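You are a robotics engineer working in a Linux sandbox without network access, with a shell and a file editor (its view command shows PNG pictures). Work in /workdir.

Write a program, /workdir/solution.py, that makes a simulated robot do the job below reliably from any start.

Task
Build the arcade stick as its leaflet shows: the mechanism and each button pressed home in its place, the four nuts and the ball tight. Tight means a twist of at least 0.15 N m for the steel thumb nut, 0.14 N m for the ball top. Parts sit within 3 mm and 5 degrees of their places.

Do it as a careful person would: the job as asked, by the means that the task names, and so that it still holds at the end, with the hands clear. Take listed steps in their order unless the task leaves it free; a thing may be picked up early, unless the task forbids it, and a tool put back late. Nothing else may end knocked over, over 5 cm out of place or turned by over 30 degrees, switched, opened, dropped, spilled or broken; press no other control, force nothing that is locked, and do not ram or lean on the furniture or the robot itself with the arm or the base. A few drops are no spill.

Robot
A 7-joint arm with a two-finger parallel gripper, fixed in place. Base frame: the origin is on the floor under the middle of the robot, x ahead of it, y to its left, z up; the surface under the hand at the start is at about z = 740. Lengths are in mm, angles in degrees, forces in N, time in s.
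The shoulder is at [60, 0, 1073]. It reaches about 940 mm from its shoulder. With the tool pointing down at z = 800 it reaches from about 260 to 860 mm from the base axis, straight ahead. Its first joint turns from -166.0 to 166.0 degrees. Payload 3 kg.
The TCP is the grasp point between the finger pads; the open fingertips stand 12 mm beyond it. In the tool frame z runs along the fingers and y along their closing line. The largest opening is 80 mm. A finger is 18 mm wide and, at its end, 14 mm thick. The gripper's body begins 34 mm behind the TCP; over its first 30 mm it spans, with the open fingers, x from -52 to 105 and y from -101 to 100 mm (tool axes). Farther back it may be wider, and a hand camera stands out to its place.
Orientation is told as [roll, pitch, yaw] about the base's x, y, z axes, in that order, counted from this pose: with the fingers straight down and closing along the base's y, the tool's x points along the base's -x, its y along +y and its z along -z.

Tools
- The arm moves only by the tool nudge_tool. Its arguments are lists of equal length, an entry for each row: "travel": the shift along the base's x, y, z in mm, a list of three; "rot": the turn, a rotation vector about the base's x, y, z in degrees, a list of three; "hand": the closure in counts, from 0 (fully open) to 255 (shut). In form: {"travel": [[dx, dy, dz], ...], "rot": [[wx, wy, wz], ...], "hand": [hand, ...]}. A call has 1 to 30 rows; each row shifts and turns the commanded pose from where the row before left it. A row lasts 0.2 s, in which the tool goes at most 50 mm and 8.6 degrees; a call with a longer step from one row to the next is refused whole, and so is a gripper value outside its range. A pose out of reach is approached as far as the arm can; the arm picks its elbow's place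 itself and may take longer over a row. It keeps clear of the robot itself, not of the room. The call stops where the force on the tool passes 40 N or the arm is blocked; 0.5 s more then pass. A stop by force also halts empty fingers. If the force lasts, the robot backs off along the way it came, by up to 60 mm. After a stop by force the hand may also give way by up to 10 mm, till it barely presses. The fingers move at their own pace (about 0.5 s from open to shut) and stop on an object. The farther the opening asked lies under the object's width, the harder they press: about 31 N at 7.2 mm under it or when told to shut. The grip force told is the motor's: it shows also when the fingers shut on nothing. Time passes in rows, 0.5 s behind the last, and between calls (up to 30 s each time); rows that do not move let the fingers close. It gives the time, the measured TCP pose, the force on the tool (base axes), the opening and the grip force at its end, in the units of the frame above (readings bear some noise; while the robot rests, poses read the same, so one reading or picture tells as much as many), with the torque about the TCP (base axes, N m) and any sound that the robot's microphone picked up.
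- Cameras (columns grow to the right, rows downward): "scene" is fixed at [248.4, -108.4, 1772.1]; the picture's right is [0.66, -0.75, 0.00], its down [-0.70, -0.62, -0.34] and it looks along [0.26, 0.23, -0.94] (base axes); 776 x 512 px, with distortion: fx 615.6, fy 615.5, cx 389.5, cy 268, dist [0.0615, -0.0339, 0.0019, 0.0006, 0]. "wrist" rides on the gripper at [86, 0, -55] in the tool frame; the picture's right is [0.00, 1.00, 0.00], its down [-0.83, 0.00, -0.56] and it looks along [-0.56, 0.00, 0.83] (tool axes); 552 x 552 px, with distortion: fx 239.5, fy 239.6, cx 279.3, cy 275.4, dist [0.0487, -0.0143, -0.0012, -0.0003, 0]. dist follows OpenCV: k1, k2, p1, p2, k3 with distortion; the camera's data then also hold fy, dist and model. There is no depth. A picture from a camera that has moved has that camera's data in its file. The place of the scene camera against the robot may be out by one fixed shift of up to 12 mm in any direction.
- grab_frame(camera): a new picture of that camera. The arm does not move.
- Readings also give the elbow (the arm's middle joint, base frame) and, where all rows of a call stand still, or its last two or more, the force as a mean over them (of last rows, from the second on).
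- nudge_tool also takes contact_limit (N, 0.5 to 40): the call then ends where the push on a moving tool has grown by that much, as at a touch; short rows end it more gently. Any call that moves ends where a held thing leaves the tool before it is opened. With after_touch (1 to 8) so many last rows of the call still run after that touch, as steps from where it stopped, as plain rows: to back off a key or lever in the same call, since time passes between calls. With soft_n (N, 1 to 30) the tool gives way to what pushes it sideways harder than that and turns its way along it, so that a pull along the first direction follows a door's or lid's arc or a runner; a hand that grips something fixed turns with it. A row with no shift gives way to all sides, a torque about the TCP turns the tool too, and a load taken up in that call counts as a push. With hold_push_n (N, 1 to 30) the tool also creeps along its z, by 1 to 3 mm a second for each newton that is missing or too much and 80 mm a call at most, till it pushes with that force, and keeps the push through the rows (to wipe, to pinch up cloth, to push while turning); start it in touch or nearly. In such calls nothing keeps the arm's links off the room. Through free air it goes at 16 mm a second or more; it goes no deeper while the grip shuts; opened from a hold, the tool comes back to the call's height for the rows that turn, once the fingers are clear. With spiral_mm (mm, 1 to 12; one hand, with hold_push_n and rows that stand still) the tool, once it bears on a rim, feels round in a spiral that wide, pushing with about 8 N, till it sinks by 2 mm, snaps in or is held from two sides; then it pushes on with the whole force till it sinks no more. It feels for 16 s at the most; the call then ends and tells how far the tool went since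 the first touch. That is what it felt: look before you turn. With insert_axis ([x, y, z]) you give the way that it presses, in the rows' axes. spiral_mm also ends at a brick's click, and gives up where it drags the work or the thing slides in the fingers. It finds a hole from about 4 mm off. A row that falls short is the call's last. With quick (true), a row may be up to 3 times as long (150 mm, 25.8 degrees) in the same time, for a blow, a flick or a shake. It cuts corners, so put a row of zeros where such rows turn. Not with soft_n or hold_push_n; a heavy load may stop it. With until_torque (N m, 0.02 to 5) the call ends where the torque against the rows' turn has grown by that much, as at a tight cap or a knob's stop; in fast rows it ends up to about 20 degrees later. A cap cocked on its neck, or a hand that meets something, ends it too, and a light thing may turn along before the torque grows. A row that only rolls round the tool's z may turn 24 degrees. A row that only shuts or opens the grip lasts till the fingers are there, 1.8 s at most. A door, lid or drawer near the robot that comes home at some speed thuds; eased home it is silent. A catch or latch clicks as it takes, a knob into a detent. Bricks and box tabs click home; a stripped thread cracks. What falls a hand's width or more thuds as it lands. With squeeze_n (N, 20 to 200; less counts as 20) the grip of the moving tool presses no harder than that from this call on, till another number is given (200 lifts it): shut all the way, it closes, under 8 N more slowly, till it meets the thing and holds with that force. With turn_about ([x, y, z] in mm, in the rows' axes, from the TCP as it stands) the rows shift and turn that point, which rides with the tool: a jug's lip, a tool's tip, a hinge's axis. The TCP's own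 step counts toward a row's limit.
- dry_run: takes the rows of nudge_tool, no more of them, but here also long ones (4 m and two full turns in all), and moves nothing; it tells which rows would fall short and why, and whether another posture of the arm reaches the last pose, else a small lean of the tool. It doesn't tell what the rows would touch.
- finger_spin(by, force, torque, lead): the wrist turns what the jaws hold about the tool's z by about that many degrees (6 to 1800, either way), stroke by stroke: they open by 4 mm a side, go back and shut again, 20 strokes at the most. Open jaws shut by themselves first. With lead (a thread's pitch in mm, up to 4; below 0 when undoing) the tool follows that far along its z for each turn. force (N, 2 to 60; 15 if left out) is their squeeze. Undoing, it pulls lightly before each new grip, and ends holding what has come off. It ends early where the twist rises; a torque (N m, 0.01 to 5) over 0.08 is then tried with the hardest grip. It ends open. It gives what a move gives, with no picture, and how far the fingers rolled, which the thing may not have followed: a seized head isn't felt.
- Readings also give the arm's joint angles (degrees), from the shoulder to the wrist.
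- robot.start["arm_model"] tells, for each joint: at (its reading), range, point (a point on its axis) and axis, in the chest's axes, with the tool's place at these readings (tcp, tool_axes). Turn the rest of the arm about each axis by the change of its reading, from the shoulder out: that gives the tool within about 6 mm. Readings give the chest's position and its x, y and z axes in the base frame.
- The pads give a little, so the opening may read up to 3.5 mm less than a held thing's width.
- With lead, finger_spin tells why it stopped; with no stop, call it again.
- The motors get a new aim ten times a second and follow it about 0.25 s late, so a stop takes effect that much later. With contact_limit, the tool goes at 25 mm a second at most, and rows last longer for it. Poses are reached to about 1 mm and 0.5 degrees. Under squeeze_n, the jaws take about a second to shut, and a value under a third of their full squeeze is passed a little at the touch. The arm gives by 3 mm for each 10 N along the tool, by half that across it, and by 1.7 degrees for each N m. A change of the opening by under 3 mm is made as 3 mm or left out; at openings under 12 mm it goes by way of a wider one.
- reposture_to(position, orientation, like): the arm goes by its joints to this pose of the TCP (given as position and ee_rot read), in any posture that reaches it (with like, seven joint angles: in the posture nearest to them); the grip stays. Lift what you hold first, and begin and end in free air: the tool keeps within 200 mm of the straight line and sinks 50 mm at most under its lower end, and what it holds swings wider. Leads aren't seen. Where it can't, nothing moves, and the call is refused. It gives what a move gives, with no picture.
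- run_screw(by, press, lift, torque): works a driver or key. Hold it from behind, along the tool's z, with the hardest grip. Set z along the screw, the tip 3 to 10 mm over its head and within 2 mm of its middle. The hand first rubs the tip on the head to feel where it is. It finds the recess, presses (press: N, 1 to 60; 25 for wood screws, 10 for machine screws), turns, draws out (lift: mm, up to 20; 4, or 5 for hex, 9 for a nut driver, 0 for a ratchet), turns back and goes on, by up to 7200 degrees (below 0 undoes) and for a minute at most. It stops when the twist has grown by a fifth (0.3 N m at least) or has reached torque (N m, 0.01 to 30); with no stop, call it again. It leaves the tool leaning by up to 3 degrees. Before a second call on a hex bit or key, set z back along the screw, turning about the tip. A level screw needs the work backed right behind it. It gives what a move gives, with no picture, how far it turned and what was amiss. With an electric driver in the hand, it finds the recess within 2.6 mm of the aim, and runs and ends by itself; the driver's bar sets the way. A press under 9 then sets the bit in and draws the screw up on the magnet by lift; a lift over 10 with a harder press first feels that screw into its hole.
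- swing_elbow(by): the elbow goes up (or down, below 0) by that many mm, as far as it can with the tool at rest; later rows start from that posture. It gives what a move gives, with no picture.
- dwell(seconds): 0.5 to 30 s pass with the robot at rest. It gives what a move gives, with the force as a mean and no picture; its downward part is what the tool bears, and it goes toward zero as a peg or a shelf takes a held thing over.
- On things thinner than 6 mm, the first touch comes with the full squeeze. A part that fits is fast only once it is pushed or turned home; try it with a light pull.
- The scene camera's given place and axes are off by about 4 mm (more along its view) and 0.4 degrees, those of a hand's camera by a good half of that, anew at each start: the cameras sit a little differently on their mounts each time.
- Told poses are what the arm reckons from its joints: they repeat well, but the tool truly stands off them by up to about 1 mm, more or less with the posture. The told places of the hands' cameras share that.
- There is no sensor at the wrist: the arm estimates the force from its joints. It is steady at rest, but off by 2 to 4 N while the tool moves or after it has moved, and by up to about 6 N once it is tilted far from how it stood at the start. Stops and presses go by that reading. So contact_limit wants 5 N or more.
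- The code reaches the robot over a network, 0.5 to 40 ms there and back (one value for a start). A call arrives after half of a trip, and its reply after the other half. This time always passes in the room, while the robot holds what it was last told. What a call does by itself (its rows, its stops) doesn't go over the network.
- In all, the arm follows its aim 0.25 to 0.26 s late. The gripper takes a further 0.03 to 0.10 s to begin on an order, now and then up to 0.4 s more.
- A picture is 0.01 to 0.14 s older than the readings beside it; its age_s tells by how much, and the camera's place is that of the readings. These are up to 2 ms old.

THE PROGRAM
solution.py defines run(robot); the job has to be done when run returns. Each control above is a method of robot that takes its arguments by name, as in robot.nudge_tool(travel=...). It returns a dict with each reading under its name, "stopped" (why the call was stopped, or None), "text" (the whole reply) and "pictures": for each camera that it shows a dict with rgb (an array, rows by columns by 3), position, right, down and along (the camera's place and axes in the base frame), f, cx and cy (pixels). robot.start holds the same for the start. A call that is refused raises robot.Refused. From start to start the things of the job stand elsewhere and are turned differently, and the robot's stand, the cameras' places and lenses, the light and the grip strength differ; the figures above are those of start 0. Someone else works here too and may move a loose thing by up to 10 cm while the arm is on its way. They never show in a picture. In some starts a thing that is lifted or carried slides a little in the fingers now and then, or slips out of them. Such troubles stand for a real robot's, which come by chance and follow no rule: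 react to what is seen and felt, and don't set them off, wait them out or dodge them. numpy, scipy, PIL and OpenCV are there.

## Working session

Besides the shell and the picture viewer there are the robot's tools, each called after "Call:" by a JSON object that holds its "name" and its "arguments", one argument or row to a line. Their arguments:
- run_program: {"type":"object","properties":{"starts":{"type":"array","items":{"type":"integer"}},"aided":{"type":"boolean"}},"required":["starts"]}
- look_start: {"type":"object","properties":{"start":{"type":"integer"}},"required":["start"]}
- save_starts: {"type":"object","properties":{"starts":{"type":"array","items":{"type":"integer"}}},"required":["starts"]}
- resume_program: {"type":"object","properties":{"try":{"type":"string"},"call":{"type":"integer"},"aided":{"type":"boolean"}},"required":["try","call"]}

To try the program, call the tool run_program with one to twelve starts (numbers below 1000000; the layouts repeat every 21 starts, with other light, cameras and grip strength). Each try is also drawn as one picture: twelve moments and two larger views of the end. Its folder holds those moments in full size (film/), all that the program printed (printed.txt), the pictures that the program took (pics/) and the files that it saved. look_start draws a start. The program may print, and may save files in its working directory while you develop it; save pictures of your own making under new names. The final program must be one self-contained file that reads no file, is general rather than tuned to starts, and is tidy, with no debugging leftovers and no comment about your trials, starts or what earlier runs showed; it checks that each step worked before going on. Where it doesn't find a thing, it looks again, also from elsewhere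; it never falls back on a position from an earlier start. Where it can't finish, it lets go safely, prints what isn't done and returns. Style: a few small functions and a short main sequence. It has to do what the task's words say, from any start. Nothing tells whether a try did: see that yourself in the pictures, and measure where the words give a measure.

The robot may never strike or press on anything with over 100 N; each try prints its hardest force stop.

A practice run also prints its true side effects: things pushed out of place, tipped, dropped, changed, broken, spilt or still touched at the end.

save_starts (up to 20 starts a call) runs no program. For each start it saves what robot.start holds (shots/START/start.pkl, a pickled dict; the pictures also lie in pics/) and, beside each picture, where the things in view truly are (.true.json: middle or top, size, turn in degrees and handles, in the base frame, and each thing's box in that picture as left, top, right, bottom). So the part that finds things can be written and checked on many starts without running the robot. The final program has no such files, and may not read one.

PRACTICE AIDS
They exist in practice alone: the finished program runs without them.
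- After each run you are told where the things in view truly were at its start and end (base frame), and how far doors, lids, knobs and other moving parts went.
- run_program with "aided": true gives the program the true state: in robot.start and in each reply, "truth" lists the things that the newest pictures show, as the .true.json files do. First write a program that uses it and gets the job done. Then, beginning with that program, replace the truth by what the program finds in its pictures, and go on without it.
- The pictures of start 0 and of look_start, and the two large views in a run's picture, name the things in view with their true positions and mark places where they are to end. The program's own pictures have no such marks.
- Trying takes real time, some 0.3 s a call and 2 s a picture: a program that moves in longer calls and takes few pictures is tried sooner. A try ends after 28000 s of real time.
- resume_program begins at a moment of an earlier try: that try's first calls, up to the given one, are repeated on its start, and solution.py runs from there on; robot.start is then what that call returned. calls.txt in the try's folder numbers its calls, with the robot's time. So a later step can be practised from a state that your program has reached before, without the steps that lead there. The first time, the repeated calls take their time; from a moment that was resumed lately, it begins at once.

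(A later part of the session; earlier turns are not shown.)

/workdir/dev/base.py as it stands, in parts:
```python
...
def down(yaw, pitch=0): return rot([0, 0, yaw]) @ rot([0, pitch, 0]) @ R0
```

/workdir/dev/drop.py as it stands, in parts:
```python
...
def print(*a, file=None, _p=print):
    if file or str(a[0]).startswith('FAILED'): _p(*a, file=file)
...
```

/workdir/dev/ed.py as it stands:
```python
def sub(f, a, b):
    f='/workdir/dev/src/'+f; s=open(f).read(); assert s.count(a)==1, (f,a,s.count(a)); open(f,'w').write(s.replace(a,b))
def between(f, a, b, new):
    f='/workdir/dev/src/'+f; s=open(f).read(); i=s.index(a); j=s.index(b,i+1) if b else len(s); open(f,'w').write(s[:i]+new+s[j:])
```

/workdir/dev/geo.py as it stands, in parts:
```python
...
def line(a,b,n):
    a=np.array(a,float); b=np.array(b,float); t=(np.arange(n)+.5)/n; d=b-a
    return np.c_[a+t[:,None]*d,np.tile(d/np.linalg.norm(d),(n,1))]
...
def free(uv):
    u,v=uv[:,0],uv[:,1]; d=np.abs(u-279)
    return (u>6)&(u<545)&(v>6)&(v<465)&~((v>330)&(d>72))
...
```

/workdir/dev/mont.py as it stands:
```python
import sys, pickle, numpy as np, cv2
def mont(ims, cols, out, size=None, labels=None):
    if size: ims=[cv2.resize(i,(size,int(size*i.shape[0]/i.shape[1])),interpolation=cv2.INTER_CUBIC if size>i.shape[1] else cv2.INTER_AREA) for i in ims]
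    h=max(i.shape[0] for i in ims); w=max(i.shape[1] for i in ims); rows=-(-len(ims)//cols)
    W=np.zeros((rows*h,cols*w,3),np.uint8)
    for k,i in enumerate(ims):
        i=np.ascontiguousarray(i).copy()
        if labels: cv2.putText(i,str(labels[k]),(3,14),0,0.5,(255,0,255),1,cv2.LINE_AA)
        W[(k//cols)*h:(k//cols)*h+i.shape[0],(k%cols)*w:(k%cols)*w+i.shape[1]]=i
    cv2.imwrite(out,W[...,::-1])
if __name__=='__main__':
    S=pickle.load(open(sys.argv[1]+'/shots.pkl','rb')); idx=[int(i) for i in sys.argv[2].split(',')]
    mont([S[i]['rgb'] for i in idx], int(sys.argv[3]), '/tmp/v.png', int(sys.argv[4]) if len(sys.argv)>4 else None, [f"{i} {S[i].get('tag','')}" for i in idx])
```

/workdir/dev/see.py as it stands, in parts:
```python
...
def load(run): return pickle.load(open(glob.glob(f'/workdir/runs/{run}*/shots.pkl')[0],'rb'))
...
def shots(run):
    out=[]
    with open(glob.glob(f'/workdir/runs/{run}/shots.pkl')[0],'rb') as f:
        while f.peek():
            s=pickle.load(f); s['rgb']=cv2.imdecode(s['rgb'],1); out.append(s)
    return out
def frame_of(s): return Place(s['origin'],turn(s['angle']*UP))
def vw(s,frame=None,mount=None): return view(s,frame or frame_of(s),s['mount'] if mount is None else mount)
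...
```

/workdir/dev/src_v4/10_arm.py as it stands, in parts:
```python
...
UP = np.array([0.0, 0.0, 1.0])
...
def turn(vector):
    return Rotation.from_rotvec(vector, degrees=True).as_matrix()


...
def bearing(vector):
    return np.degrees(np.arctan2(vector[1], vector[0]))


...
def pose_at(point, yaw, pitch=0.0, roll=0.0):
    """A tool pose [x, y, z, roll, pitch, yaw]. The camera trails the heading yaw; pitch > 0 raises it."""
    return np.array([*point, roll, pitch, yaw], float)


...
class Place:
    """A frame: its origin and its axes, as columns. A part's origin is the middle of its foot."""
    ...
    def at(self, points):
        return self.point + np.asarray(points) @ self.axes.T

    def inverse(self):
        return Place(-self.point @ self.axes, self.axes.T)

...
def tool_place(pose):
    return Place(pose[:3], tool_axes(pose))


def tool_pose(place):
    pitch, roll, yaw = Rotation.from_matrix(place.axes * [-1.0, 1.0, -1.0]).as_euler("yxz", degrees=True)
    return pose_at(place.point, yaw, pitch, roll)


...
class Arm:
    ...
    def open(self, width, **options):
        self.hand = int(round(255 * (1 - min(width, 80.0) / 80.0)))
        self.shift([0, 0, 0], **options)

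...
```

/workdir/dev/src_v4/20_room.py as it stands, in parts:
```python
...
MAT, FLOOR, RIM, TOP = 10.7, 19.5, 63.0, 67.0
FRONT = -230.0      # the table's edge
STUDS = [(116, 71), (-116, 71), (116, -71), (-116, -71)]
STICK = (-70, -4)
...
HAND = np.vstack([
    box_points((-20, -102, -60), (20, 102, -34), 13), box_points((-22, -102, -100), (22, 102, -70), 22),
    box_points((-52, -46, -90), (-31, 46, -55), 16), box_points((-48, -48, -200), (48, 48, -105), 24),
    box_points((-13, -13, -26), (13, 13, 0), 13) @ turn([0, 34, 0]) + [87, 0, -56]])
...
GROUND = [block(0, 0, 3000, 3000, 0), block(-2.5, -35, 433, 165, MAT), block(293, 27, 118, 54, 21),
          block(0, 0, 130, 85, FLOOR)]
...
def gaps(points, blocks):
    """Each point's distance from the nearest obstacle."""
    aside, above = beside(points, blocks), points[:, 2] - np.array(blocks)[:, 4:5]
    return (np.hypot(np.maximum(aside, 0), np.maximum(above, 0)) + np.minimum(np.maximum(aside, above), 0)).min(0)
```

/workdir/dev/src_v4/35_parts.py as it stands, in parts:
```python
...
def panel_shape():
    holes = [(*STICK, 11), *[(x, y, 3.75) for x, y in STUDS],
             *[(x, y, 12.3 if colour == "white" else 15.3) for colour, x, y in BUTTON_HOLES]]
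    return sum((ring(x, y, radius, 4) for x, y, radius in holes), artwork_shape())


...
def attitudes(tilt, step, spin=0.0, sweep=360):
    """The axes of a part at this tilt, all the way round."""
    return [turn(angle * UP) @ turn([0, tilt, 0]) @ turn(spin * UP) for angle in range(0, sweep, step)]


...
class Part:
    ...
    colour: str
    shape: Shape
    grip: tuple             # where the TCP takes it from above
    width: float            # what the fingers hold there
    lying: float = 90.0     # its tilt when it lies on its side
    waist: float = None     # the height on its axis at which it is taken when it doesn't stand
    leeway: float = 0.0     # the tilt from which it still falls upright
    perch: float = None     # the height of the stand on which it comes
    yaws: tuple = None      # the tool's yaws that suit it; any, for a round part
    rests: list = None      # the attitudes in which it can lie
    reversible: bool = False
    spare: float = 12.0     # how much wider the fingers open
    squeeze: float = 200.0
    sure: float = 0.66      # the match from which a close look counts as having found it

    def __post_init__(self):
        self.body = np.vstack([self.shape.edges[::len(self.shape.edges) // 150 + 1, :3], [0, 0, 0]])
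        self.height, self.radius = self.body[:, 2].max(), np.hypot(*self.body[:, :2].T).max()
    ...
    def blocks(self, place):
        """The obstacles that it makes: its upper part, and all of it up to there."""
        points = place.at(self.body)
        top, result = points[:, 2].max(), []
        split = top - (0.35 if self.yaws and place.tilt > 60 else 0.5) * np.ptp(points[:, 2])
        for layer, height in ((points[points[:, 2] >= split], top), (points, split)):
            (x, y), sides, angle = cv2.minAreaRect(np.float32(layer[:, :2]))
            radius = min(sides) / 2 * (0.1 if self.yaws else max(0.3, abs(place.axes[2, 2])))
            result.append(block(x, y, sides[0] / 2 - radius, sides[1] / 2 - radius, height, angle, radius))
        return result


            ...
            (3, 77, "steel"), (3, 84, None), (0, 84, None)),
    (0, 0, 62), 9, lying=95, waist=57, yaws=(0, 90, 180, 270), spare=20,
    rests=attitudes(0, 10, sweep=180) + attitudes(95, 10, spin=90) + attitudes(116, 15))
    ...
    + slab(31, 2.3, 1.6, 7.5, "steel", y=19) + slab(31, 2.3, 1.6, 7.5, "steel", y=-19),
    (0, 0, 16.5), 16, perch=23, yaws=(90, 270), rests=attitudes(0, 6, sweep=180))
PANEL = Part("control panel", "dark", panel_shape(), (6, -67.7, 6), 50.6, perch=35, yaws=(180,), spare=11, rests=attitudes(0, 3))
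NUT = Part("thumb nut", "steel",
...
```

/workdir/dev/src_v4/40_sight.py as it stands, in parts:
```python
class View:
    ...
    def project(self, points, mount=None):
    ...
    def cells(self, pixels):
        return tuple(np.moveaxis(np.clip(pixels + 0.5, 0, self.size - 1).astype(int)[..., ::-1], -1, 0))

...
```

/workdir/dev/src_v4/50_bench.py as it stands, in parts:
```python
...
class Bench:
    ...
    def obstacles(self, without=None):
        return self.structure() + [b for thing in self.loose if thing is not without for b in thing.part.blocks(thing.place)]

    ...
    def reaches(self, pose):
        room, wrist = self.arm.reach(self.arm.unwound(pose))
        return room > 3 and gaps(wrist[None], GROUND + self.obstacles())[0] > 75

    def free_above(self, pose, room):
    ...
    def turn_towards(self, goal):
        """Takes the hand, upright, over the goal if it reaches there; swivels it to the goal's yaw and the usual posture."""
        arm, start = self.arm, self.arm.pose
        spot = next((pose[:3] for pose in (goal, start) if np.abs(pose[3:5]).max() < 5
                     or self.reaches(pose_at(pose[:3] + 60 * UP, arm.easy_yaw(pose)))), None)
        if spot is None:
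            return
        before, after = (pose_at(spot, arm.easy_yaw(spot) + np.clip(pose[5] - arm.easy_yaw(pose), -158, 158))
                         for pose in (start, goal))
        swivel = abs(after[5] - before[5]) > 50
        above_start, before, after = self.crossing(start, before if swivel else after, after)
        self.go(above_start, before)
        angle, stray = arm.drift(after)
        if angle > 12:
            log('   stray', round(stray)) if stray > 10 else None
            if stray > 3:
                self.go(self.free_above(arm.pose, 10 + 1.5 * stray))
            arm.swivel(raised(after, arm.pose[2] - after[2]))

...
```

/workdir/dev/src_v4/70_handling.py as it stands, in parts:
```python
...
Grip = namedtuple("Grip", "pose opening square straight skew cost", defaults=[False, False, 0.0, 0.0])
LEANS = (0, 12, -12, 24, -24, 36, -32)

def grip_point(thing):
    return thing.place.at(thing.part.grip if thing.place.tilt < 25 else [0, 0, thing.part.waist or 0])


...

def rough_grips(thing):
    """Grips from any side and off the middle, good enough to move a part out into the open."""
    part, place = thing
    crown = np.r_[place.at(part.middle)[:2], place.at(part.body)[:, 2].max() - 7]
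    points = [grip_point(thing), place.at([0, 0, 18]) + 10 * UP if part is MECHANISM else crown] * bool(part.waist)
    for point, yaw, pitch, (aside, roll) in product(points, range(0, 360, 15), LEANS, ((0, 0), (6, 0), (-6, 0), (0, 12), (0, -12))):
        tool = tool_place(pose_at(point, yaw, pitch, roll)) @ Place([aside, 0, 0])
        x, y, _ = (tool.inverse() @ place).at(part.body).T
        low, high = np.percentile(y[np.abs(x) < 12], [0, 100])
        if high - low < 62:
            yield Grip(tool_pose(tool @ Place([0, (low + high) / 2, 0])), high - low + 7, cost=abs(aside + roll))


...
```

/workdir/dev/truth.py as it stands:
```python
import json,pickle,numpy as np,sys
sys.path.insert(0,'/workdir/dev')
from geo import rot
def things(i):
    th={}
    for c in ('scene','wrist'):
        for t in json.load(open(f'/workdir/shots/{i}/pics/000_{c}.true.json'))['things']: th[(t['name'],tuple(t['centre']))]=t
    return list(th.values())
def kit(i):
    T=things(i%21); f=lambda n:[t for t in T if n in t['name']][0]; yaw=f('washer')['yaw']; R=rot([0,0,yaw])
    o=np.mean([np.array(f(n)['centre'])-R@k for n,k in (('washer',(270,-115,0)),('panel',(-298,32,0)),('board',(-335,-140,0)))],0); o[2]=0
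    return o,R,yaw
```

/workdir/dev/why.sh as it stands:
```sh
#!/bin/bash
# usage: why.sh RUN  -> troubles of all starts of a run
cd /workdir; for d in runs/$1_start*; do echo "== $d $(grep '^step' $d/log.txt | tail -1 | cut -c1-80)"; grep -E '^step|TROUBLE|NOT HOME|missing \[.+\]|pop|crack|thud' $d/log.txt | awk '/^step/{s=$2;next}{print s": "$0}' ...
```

```bash
cd /workdir; awk '/^step 15 /{p=1} p' runs/043_start13/log.txt | cut -c1-210 | head -64
```

```text
step 15 shaft sleeve call 571 t 1320.6 wall 04:10:09 cpu 886
  follow 0.88 [ 0.  -0.3  0.5] 0.11
  examine shaft sleeve 1.0 1.0 2 [ -58.4 -187.3   11.3] T0.1 az-156 yaw-0.1 [-0.5  0.7  0.5]
  take shaft sleeve [ -58.4 -187.3   10.7] T0.0 az-156 yaw-0.2 (array([ -58.4, -187.3,   48.7,   -0. ,    0. ,  165. ]), 25, -106)
   poised 0.96 1
   ~ nudge_tool ['heard: thud']
   FORCED DROP row 6 of 11
  TROUBLE a move was stopped: the held thing left the tool (forced) [-66.2 -47.  151.4   0.1   0.  165.1]  0.0
stock 12 missing []
  follow 0.87 [-0.2  0.3  0.3] -0.04
  examine shaft sleeve 0.96 0.96 2 [ -61.6 -134.    11.2] T0.2 az24 yaw-0.1 [0.3 0.1 0.3]
  take shaft sleeve [ -61.5 -133.9   10.7] T0.0 az24 yaw-0.2 (array([ -61.5, -133.9,   48.7,    0. ,   -0. ,  120. ]), 25, -106)
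   poised 0.94 1
   held 0.95  0.96 [-2.2  0.8  0.6] [-0.9  1.   0.2] w 12.3 true [ 0.1  0.5 -0.5] T1/0
   lowered 26.3 [ 0.7 -0.2] [0.2, -1.5, 0.9] True
   ~ nudge_tool ['heard: pop']
   push [-69.   -5.1  92.8] [0.8, -0.1, 0.3] the tool went since the first touch: [-0.9, -0.7, -0.1] | heard: pop | stopped in row 8: it sank and bears again, or is held from two sides; 
   ~ nudge_tool ['heard: snap']
   lowered -0.5 [ 1.7 -1.2] [0.1, -0.2, 2.7] False
  at seat 0.77 [ 0.3 -1.3  1.4] 1.0 -0.0
step 16 dust washer call 648 t 1475.7 wall 04:15:53 cpu 990
  examine dust washer 1.02 1.02 2 [ 271.3 -112.7   23.5] T0.2 az-93 yaw0.0 [ 0.5  0.1 -0.2]
  take dust washer [ 271.3 -112.7   23. ] T0.0 az-93 yaw0.0 (array([ 271.3, -112.7,   32. ,    0. ,   -0. ,   60. ]), 50, -104)
   poised 0.89 1
   FORCED DROP row 3 of 14
  TROUBLE a move was stopped: the held thing left the tool (forced) [217.9 -96.3 129.5  -0.2  -0.3  65.4]  0.0
stock 11 missing []
  examine dust washer 1.0 1.0 2 [ 262.7 -110.2   24.1] T41.0 az160 yaw0.7 [-0.1  0.3  0.2]
  take dust washer [ 262.7 -110.2   23. ] T41.0 az160 yaw0.7 (array([ 262.7, -110.2,   23. ,    0. ,    0. ,  159.6]), 50, 146)
   poised 0.46 1
  TROUBLE the fingers missed the dust washer [ 263.  -110.1   24.3    0.     0.   159.2] stopped in row 1: the force on the tool passed its limit at 40 N (the  46.6
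  examine dust washer 1.0 1.0 2 [ 263.3 -110.5   24.2] T42.1 az170 yaw7.3 [ 0.6 -0.5  1.1]
  take dust washer [ 263.3 -110.5   23.4] T42.1 az170 yaw7.3 (array([ 263.3, -110.5,   23.4,    0. ,    0. ,   -9.8]), 50, 148)
   poised 0.98 1
  TROUBLE the fingers missed the dust washer [ 262.9 -111.8   25.9    0.1    0.2   -9.8] stopped in row 1: the force on the tool passed its limit at 40 N (the  42.2
  examine dust washer 1.01 1.01 2 [ 262.3 -111.6   24. ] T41.5 az168 yaw5.8 [-1.  -1.1  0.6]
  take dust washer [ 262.3 -111.6   23.2] T41.5 az168 yaw5.8 (array([ 262.3, -111.6,   29.8,   10.5,   -1.1, -179.9]), 50, 153)
   poised 0.92 1
   set down 41 [ 262.3 -111.9   31.    10.2   -1.2  180.2]
   held 0.41  0.49 [-0.8 -0.  -1. ] [-0.8 -3.7  2.7] w 37.0 true [-0.2 -0.2 -0.8] T38/41
   touch 0.2
  examine dust washer 0.98 0.98 2 [ 262.5 -113.1   24. ] T41.4 az-175 yaw15.7 [-0.2 -0.1  0.2]
  take dust washer [ 262.5 -113.1   23.3] T41.4 az-175 yaw15.7 (array([ 262.5, -113.1,   23.3,    0. ,    0. , -175.2]), 50, 147)
   poised 0.42 1
   set down 41 [ 262.3 -114.1   24.3    0.     0.1  184.7]
   held 0.33  0.62 [-10.3   0.2   4.3] [-0.2  3.5  0.6] w 36.7 true [ 0.8  0.1 -1. ] T41/41
   touch 1.7
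  examine dust washer 0.99 0.99 2 [ 262.1 -114.4   23.8] T41.2 az-173 yaw16.6 [ 0.1 -0.4 -1.5]
  take dust washer [ 262.1 -114.4   23.2] T41.2 az-173 yaw16.6 (array([ 262.1, -114.4,   23.2,    0. ,    0. , -173.1]), 50, 146)
   poised 0.41 1
   set down 41 [ 262.1 -114.4   24.4   -0.1   -0.1  186.6]
   held 0.31 SLID 0.69 [-8.5  0.2  2.4] [-0.5  2.9  1.6] w 37.0 true [-0.4 -0.  -0.8] T40/41
   set down 44 [ 262.1 -114.4   24.4   -0.1   -0.1  186.6]
   held 0.68  0.69 [ 0.7  0.1 -0.1] [-0.2 -0.   0.7] w 37.0 true [ 8.   0.8 -3.2] T40/44
   touch -0.1
  examine dust washer 1.0 1.0 2 [ 262.2 -113.9   23.7] T41.8 az-178 yaw14.1 [8.3 0.6 2.8]
  take dust washer [ 262.2 -113.9   23.4] T41.8 az-178 yaw14.1 (array([ 262.2, -113.9,   23.4,    0. ,    0. , -177.6]), 50, 146)
   poised 0.37 1
   set down 42 [ 262.1 -113.4   23.9   -0.1    0.2  182.7]
   held 0.43 SLID 0.69 [-10.6  -0.4   5.4] [ 0.3  2.6 -1.1] w 37.0 true [-0.   0.3  0. ] T40/42
   set down 44 [ 262.1 -113.4   23.9   -0.1    0.2  182.7]
   held 0.71  0.72 [ 0.4 -0.1 -0.4] [ 0.  -0.3 -0.2] w 37.0 true [10.6  0.7 -5.4] T40/44
   touch 0.3
  examine dust washer 0.82 0.82 2 [ 262.4 -115.5   21.5] T41.5 az-176 yaw14.8 [10.4 -1.6  3.5]
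```

```bash
cd /workdir; cat > /tmp/a.py <<'E'
exec(open('/workdir/dev/see.py').read()); exec(open('/workdir/dev/data.py').read())
S=shots('043_start5'); idx=[i for i,x in enumerate(S) if x['tag']=='15']
print([ (t['name'],np.round(frame_of(S[-1]).inverse().at(t['centre'])),t['tilt']) for s in S[idx[5]:idx[16]] for t in s['truth'] if 'sleeve' in t['name']][-1:])
print([(n,p) for n,p,a in S[idx[-1]]['loose'] if 'sleeve' in n]); print([(i,S[i]['pose'].round()) for i in idx[8:16]])
import glob
f=sorted(glob.glob('/workdir/runs/043_start5/film/*.png')); a=cv2.imread(f[9])[:,:,::-1]; print(f[9],a.shape)
mont([cv2.resize(a,(736,552))[:,92:644],S[idx[9]]['rgb'],S[idx[10]]['rgb'],S[idx[11]]['rgb'],S[idx[12]]['rgb'],S[idx[13]]['rgb']],3,'/tmp/v.png')
E
python3 /tmp/a.py; grep -n "40 N" -B3 runs/043_start5/calls.log | head -12 | cut -c1-200
```

```text
[('shaft sleeve', array([589.,  52.,   7.]), 90)]
[('shaft sleeve', array([588.25,  32.26,   9.95]))]
[(134, array([  0., -30., 230.,   0.,   0.,   7.])), (135, array([330.,  -0., 230.,  -0.,  -0., -22.])), (136, array([330.,   0., 230.,   0.,   0., 157.])), (137, array([ 430., -110.,  180.,   -0.,    0.,  185.])), (138, array([ 430., -110.,  180.,    0.,   -0.,    6.])), (139, array([400., 109., 179.,  -0.,   0.,  16.])), (140, array([400., 110., 180.,   0.,   0., 196.])), (141, array([140.,  70., 180.,  -0.,  -0., 184.]))]
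/workdir/runs/043_start5/film/09_1470s.png (400, 640, 3)
488-644 1479.1 nudge 15  [573.4  32.  209.2] [0.2, 0.2, -82.0] w 6.1 F [-0.1 -1.2 -0.7] M [0.06, -0.04, 0.05] 
489-645 1480.2 repos 0  [573.7  31.9 209.7] [-0.2, -0.2, -82.0] w 6.1 F [-0.  -1.4  0.5] M [0.04, -0.06, 0.02] 
490-646 1482.0 nudge 6  [573.9  32.1  68.1] [0.2, 0.1, -81.9] w 6.1 F [-0.1 -0.6  0.4] M [0.01, 0.06, 0.23] 
491:648 1485.2 repos 0  [568.4  34.3  67.8] [-0.5, -0.3, 11.6] w 6.1 F [-0.5 -0.2  1. ] M [-0.24, 0.0, -0.04] the force on the tool passed its limit at 40 N (the readings are from after the stop); the
492:649 1486.7 nudge 15  [562.5  35.4  66.2] [-1.0, -0.9, 24.1] w 6.1 F [-2.  -0.8  1. ] M [-0.14, -0.05, 0.03] stopped in row 5: the force on the tool passed its limit at 40 N (the readings are from 
--
498-656 1502.8 repos 0  [  0.2   0.1 209. ] [0.1, 0.1, 141.1] w 12.0 F [ 0.2 -0.1  1.9] M [0.03, 0.26, 0.08] 
499-658 1506.8 nudge 15  [569.   34.8 207.6] [-0.8, 0.4, 97.0] w 12.0 F [-12.   -1.   -1.7] M [-0.52, -0.74, -0.67] 
500-659 1508.0 repos 0  [569.8  34.8 207.1] [-0.7, 1.0, 96.8] w 12.0 F [-14.1   0.3   0. ] M [-0.7, -0.66, -0.78] 
501:660 1509.4 nudge 7  [571.9  36.8 178.1] [-1.5, 3.2, 97.1] w 12.0 F [-2.6  0.5  0.5] M [-0.18, -0.06, -0.21] stopped in row 5: the force on the tool passed its limit at 40 N (the readings are from 
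--
508-669 1528.7 repos 0  [572.9  32.5 209.3] [-0.2, 0.1, -82.0] w 18.1 F [ 0.8 -0.3 -0.6] M [0.07, 0.02, -0.03] 
```

View /tmp/v.png

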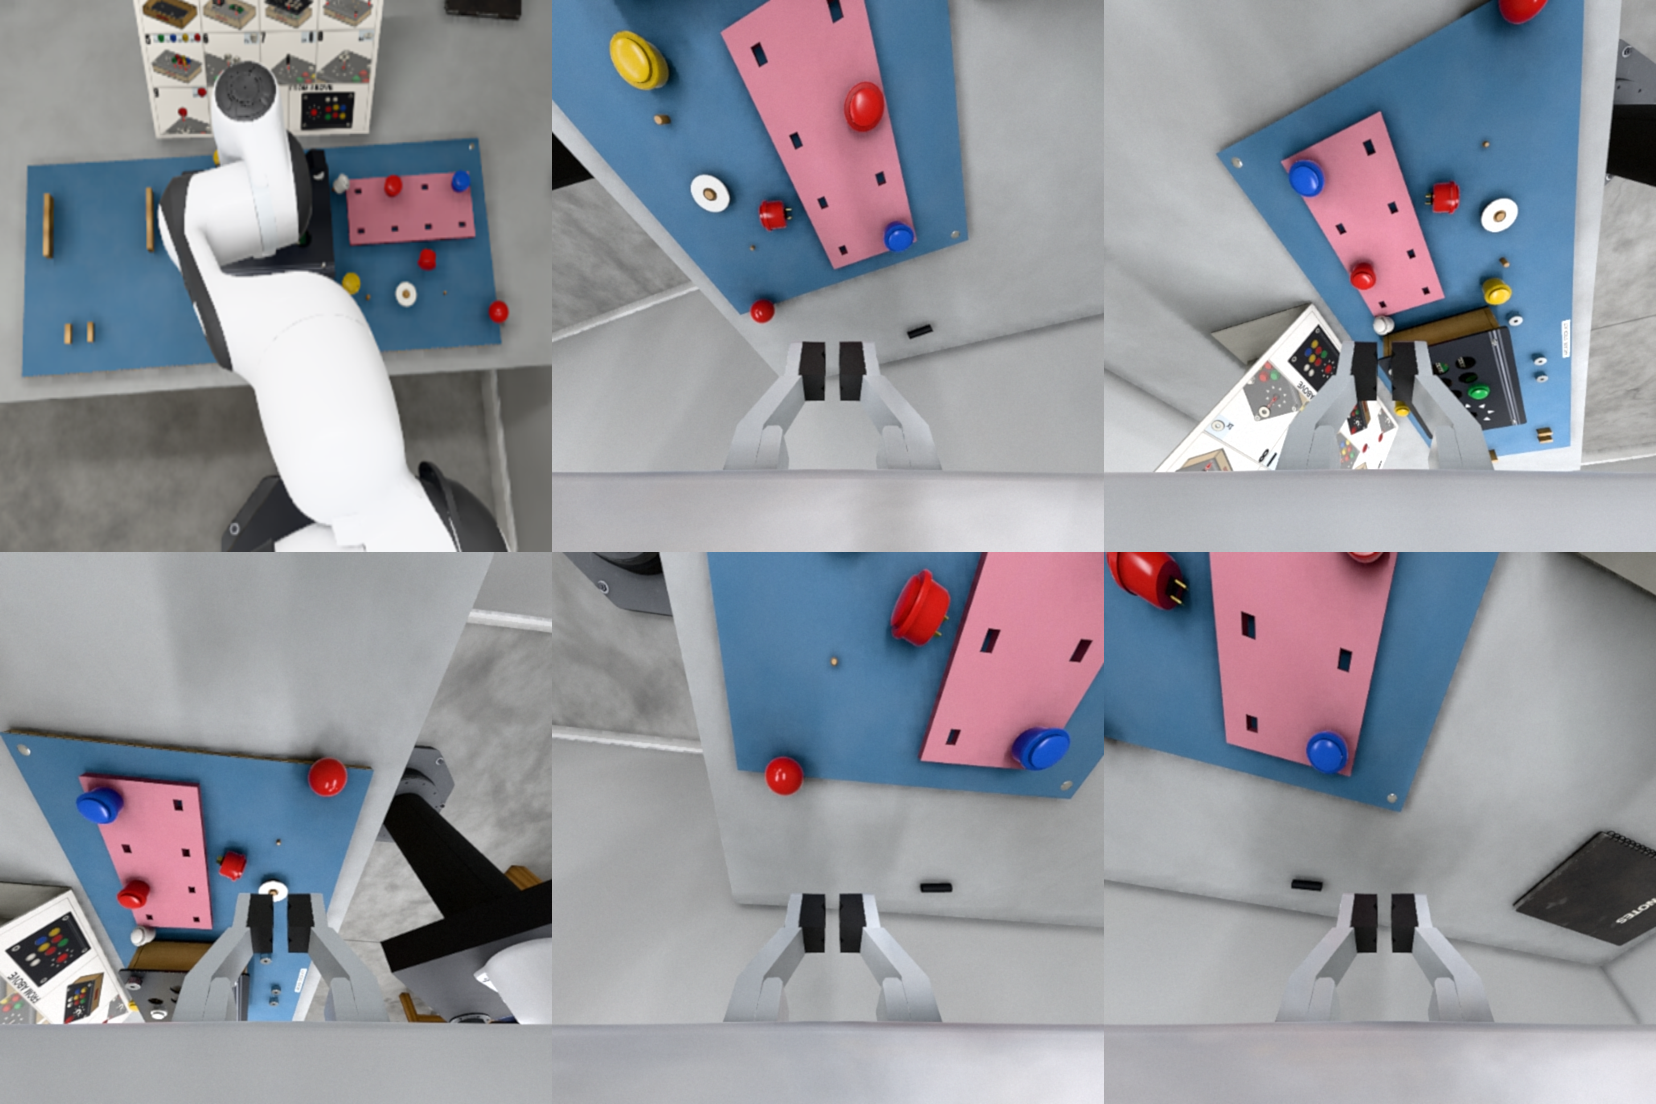

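```bash
cd /workdir; cat > /tmp/a.py <<'E'
exec(open('/workdir/dev/see.py').read()); exec(open('/workdir/dev/data.py').read())
import glob,pickle,os
def first(run,n):
    out=[]
    with open(f'/workdir/runs/{run}/shots.pkl','rb') as f:
        while f.peek() and len(out)<n:
            s=pickle.load(f); s['rgb']=cv2.imdecode(s['rgb'],1); out.append(s)
    return out
by={}
for d in sorted(glob.glob('/workdir/runs/0[2-4]*_start*')):
    if os.path.exists(d+'/shots.pkl') and int(d.split('/')[-1][:3]) in (27,31,40,41,42,43,25,32,33,34,35,36): by[int(d.split('start')[1])%21]=d.split('/')[-1]
ims=[];L=[]
for k in sorted(by):
    S=[s for s in first(by[k],14) if s['tag']=='survey'][:6]
    if len(S)<6: print('none',k,by[k]); continue
    x,y=np.meshgrid(np.arange(350,950,2.5),np.arange(500,-300,-2.5)); pts=np.c_[x.ravel(),y.ravel(),0*x.ravel()]
    s=min(S[4:6],key=lambda s:vw(s).camera.point[0]); v=vw(s); c=v.cells(v.project(pts)); im=(s['rgb'][c]*(v.free[c][:,None])).reshape(*x.shape,3).astype(np.uint8).copy()
    for X in (600,700,800): cv2.line(im,(int((X-350)/2.5),0),(int((X-350)/2.5),12),(255,0,0),1); cv2.line(im,(int((X-350)/2.5),190),(int((X-350)/2.5),200),(255,0,0),1)
    ims.append(im); L.append(f"{k} {s['angle']:.0f}")
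mont(ims,7,'/tmp/v.png',labels=L)
E
python3 /tmp/a.py
```

```text
(no output)
```

View /tmp/v.png

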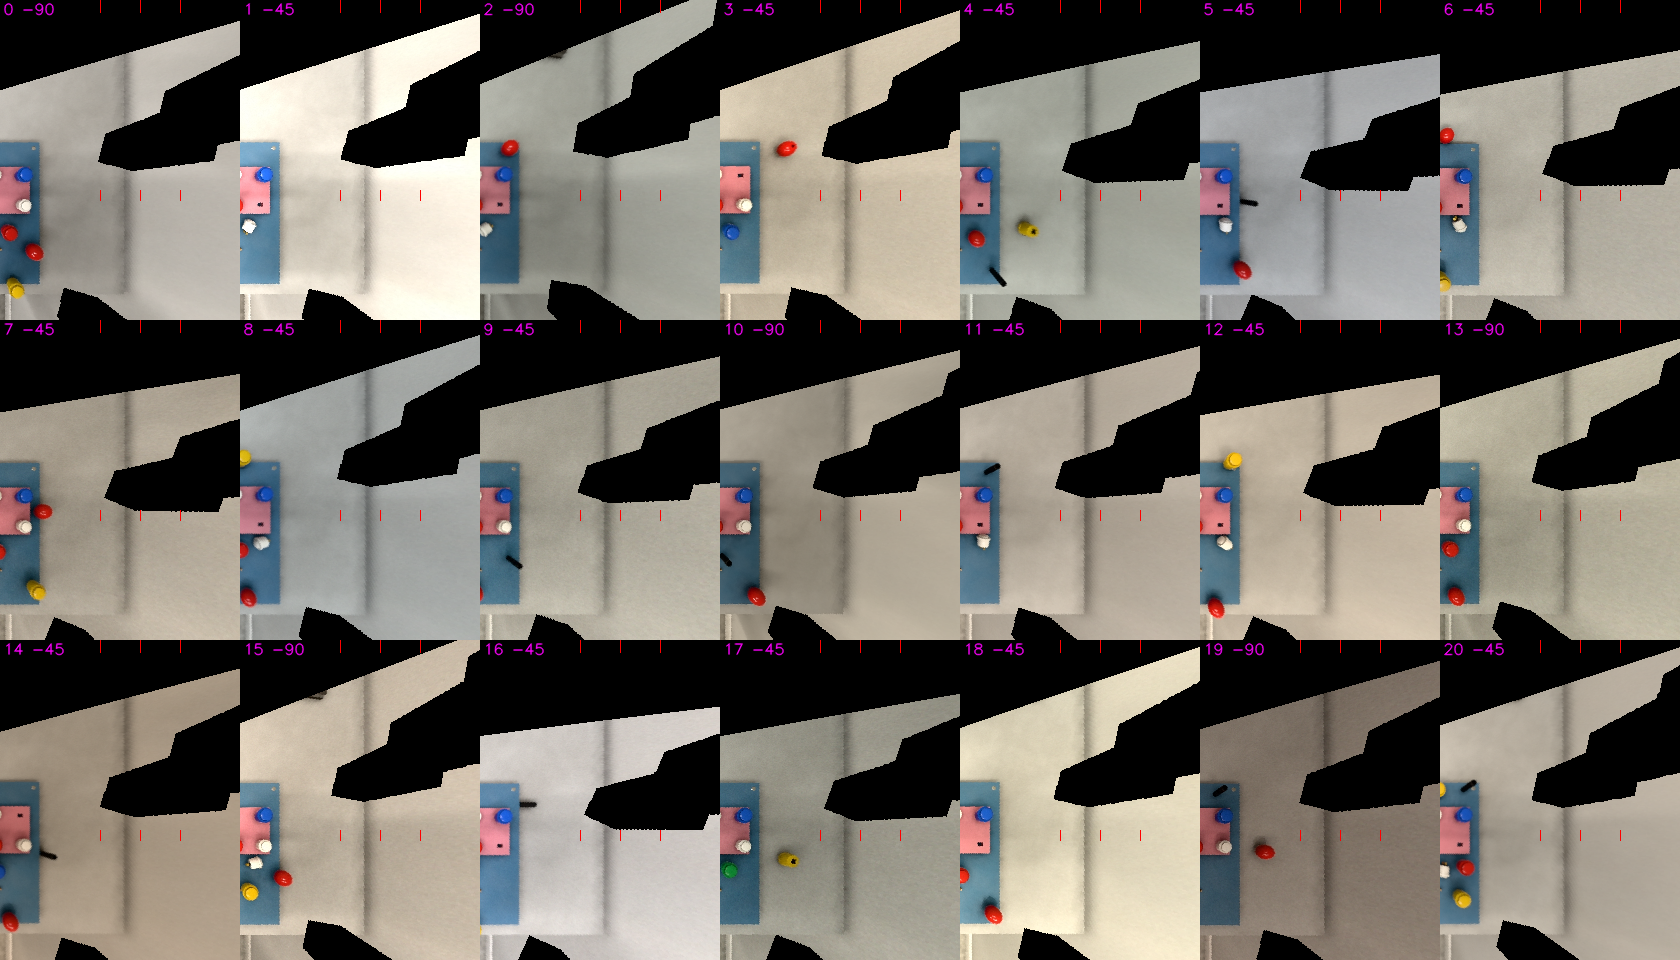

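```bash
cd /workdir; for s in 7 12 13; do echo "== $s"; grep -B2 "40 N" runs/043_start$s/calls.log | cut -c1-175 | head -14; done; echo; awk '/^step 3 /{p=1} /^step 7 /{p=0} p' runs/043_start7/log.txt | cut -c1-170 | head -30; dev/why.sh 043 150 30 | awk '/^==/{p=($2 ~ /start(1|7|20)$/)} p' | grep -v "left the tool\|thud"
```

```text
== 7
714 1606.8 nudge 1  [ 242.1 -104.    23.4] [0.0, 0.2, 104.7] w 49.7 F [3.7 0.4 6. ] M [0.05, 0.11, 0.14] 
715 1607.5 nudge 1  [ 242.  -104.1   23.4] [0.0, -0.1, 104.6] w 49.9 F [4.7 0.7 8.1] M [-0.03, -0.03, 0.08] 
716 1608.4 nudge 1 {'squeeze_n': 200.0} [ 240.9 -105.3   23.6] [0.0, 0.0, 104.6] w 36.0 F [2.9 0.2 0.5] M [0.19, 0.16, 0.13] stopped in row 1: the force on the tool passed its
== 12
208 429.0 nudge 1 {'squeeze_n': 200.0} [-292.   -36.1   41.1] [0.2, -0.5, 134.9] w 49.9 F [-0.1 -1.2  0.1] M [-0.23, -0.03, -0.08] 
209 430.4 nudge 4 {'contact_limit': 15} [-292.6  -35.8   56.5] [0.3, -0.4, 134.9] w 49.9 F [ 0.1 -1.1 -2.1] M [-0.05, 0.16, -0.22] 
210 432.9 nudge 9  [-81.5 -57.2 120. ] [-0.2, -0.2, 135.2] w 74.9 F [-1.  -0.1 -0.7] M [-0.11, -0.08, -0.04] stopped in row 9: the force on the tool passed its limit at 40 N (
== 13
695 1583.2 nudge 1  [ 262.2 -109.9   24. ] [0.0, 0.0, 69.2] w 49.5 F [-5.  -2.5 12. ] M [-0.13, -0.13, 0.04] 
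696 1583.9 nudge 1  [ 262.2 -109.9   24. ] [0.0, -0.1, 69.2] w 49.5 F [-6.2 -0.3 11.3] M [-0.08, -0.07, 0.02] 
697 1584.7 nudge 1 {'squeeze_n': 200.0} [ 263.  -110.1   24.3] [0.0, 0.0, 68.7] w 46.6 F [0.9 0.  0.3] M [0.05, -0.14, 0.13] stopped in row 1: the force on the tool passed its
--
715 1607.8 nudge 11 {'contact_limit': 8} [ 263.3 -109.8   24. ] [0.2, 0.0, -100.3] w 49.5 F [ 1.4 -1.6  3.1] M [0.07, -0.14, 0.21] 
716 1608.5 nudge 1  [ 263.  -110.7   24.1] [0.0, 0.3, -100.3] w 49.7 F [1.9 0.  3.6] M [0.03, -0.29, 0.09] 
717 1609.3 nudge 1 {'squeeze_n': 200.0} [ 262.9 -111.8   25.9] [0.1, 0.2, -100.3] w 42.2 F [0.5 0.8 1.1] M [0.17, -0.07, 0.13] stopped in row 1: the force on the tool passed i
--
749 1658.7 nudge 1  [ 263.1 -113.3   24. ] [-0.1, -0.3, 94.7] w 49.9 F [-0.9  2.   7. ] M [-0.07, -0.04, 0.31] 
750 1659.4 nudge 1  [ 262.8 -113.4   24. ] [0.0, 0.0, 94.2] w 49.9 F [-0.   0.5  8.6] M [0.01, -0.27, 0.19] 
751 1660.2 nudge 1 {'squeeze_n': 200.0} [ 262.3 -114.1   24.3] [0.0, 0.1, 94.2] w 37.0 F [0.8 0.8 0.5] M [0.03, 0.09, 0.2] stopped in row 1: the force on the tool passed its l
752 1661.5 nudge 4 {'contact_limit': 15} [ 262.6 -113.4   39.7] [0.0, 0.1, 94.3] w 37.0 F [ 0.3  0.2 -0.3] M [0.04, 0.02, 0.11] 
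753 1662.4 nudge 2  [ 261.9 -113.6   55. ] [0.0, 0.1, 94.3] w 36.7 F [ 1.6  1.  -1.2] M [0.13, 0.06, 0.2] 
755 1667.6 nudge 21 {'contact_limit': 6} [ 262.3 -114.    26. ] [-0.2, 0.1, 94.2] w 36.7 F [0.8 0.1 0.8] M [0.04, -0.07, 0.2] stopped in row 21: the force on the tool passed i

step 3 thumb nut call 264 t 563.9 wall 03:47:03 cpu 426
  follow 0.93 [ 0.1 -0.1 -0.7] 0.0
  examine thumb nut 1.03 1.03 2 [  27.9 -144.7   11.2] T1.4 az-131 yaw-0.0 [-0.5  0.5  0.4]
  take thumb nut [  27.7 -144.9   10.7] T0.0 az-131 yaw-0.0 (array([  27.7, -144.9,   25.7,   -0. ,   -0. ,   90. ]), 32, -105)
   poised 0.93 1
   FORCED DROP row 7 of 10
  TROUBLE a move was stopped: the held thing left the tool (forced) [115.8  70.4  99.3   0.2  -0.1  81.4]  0.0
stock 15 missing []
  follow 0.95 [-0.1  0.2 -0.8] 0.0
  examine thumb nut 1.03 1.03 2 [ -28.  -144.9   11.4] T1.5 az-128 yaw-0.0 [-0.1  0.2  0.4]
  take thumb nut [ -28.1 -145.1   10.7] T0.0 az-128 yaw-0.0 (array([ -28.1, -145.1,   25.7,   -0. ,   -0. ,   90. ]), 32, -105)
   poised 0.94 1
   held 0.95  0.95 [ 0.2 -0.2 -0.1] [-0.5  0.3  0. ] w 19.2 true [-0.1  0.   0.7] T0/0
   lowered 5.9 [ 0.  -0.4] [-0.9, -0.8, 2.3] True
   spin [116.4  70.5  81.5] fingers rolled: 1070.0 | strokes: 7 0.0
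   spin [115.9  70.1  81.2] fingers rolled: 955.0 | strokes: 9 | stopped: the twist at the wrist rose to the torque asked for 0.0
   wring 0.2 -0.02 = 0.22 [116.2  71.3  85.3]
   wring 0.19 0.11 = 0.08 [116.9  72.3  84.3]
   wring 0.24 0.06 = 0.18 [117.9  71.9  84.3]
   wring 0.15 0.03 = 0.12 [117.8  70.9  84.5]
  at seat 0.98 [ 0.5 -0.8 -0.2] 0.2 0.0
== runs/043_start1 step 17 ball top call 714 t 1575.2 wall 04:19:34 cpu 939
16:    ~ nudge_tool ['heard: pop']
16:    push [-71.1  -4.7  79.1] [0.7, -3.0, 7.6] the tool went since the first touch: [-1.6, 0.6, 0.0] | heard: pop
17:    ~ nudge_tool ['heard: pop']
17:   TROUBLE the mechanism came out of its clips [-69.6  -3.1 135.8  -0.2  -0.1 289.3]  32.5
17:    ~ nudge_tool ['heard: pop']
== runs/043_start20 step 17 ball top call 732 t 1671.9 wall 04:16:10 cpu 930
15: stock 11 missing ['thumb nut']
15:    ~ nudge_tool ['heard: pop']
15:    push [-69.3  -4.2  92.5] [1.4, 2.5, 1.8] the tool went since the first touch: [0.0, -0.8, -0.1] | heard: pop | stopped in row 8: it sank and be
17:    ~ nudge_tool ['heard: pop']
== runs/043_start7 step 17 ball top call 732 t 1644.3 wall 04:21:47 cpu 1056
16: stock 10 missing ['thumb nut']
17:    ~ nudge_tool ['heard: pop']
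17:    push [-69.9  -4.3 118.8] [1.7, 1.7, 8.9] the tool went since the first touch: [-1.8, 0.3, -1.9] | heard: pop
```

```bash
cd /workdir
cat > /tmp/e.py <<'E'
exec(open('/workdir/dev/ed.py').read())
sub('20_room.py', "FRONT = -230.0      # the table's edge\n", "FRONT, WALL = -230.0, 660.0     # the table's front edge, and the wall at its right end\n")
sub('35_parts.py', """    yaws: tuple = None      # the tool's yaws that suit it; any, for a round part
""", """    yaws: tuple = None      # the tool's yaws that suit it, each with the height that it adds; any, for a round part
""")
between('35_parts.py', '''        """The obstacles that it makes: its upper part''', '''            (x, y), sides, angle''', '''        """The obstacles that it makes, in layers from the top down."""
        points = place.at(self.body)
        top, depth, result = points[:, 2].max(), np.ptp(points[:, 2]), []
        upper = 0.35 if self.yaws and place.tilt > 60 else 0.5
        levels = top - depth * (np.array([0, upper, 1]) if self.waist else np.linspace(0, 1, int(depth / 14) + 3))
        for height, bottom in zip(levels, levels[1:]):
            layer = points[points[:, 2] > bottom - 0.01]
''')
sub('35_parts.py', "waist=57, yaws=(0, 90, 180, 270), spare=20,", "waist=57, yaws=((0, 0), (90, 0), (180, 0), (270, 0)), spare=20,")
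sub('35_parts.py', "perch=23, yaws=(90, 270), rests", "perch=23, yaws=((90, 0), (270, 0), (0, 4.5), (180, 4.5)), rests")
sub('35_parts.py', """PANEL = Part("control panel", "dark", panel_shape(), (6, -67.7, 6), 50.6, perch=35, yaws=(180,), spare=11, rests=attitudes(0, 3))""",
"""PANEL = Part("control panel", "dark", panel_shape(), (6, -67.7, 6), 50.6, perch=35, yaws=((180, 0), (180, 6.5)), spare=11,
             rests=attitudes(0, 3))""")
sub('50_bench.py', """        return room > 3 and gaps(wrist[None], GROUND + self.obstacles())[0] > 75
""", """        aside = WALL - max(tool_place(pose).at(HAND)[:, 0].max() + 12, wrist[0] + 75)
        return room > 3 and aside > 0 and gaps(wrist[None], GROUND + self.obstacles())[0] > 75
""")
sub('50_bench.py', """            return
        before, after =""", """            return
        spot = np.minimum(spot, [WALL - 135, np.inf, np.inf])
        before, after =""")
sub('50_bench.py', "swivel = abs(after[5] - before[5]) > 50\n", "swivel = abs(after[5] - before[5]) > 50 or start[0] > WALL - 135\n")
between('70_handling.py', 'def grip_point(thing):', 'def rough_grips', '''def stands(thing):
    """Whether the thing is near enough to upright to be taken along its axis."""
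    return thing.place.tilt < (25 if thing.part.waist else 50)


def grip_point(thing):
    return thing.place.at(thing.part.grip if stands(thing) else [0, 0, thing.part.waist or 0])


def square_grips(thing, spare):
    part, place = thing
    axis, upright, yaws = place.axes[:, 2], stands(thing), [(yaw, 0) for yaw in range(0, 360, 15)]
    pitches = (0,) if part.waist is None else LEANS if upright else range(-32, 61, 4)
    if upright or place.tilt > 155:
        turns = [Rotation.align_vectors(axis * np.sign(axis[2]), UP)[0].as_matrix()]
        yaws = np.add(part.yaws, [(Place([0, 0, 0], turns[0].T) @ place).yaw, 0]) if part.yaws else yaws
    else:
        turns, yaws = [turn(roll * axis) for roll in (0, -8, 8, -16, 16)], [(bearing(axis), 0), (bearing(axis) + 180, 0)]
    for axes, (yaw, lift), pitch in product(turns, yaws, pitches):
        pose = tool_pose(Place(grip_point(thing), axes) @ tool_place(pose_at(lift * UP, yaw, pitch)))
        for skew in (0, pose[3]) if place.tilt > 4 and len(turns) == 1 else (0,):
            yield Grip(pose - [0, 0, 0, skew, 0, 0], part.width + spare, True, upright and not pitch, skew, 0.2 * abs(skew) + 2 * lift)


''')
E
python3 /tmp/e.py; grep -n "def next_grip" -A8 dev/src/70_handling.py
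```

```text
210:def next_grip(part, place):
211-    """The grip for which a part that is set down must leave room."""
212-    if 25 <= place.tilt <= 155:
213-        return pose_at(place.at([0, 0, part.waist]), bearing(place.axes[:, 2]) + 180, -24)
214-    return pose_at(place.at(part.grip if place.tilt < 25 else [0, 0, part.waist]), place.yaw if part.yaws else 90)
215-
216-
217-def free_spot(bench, landing):
218-    """The landing pose, shifted and turned to where the mat has room for the held part."""
```

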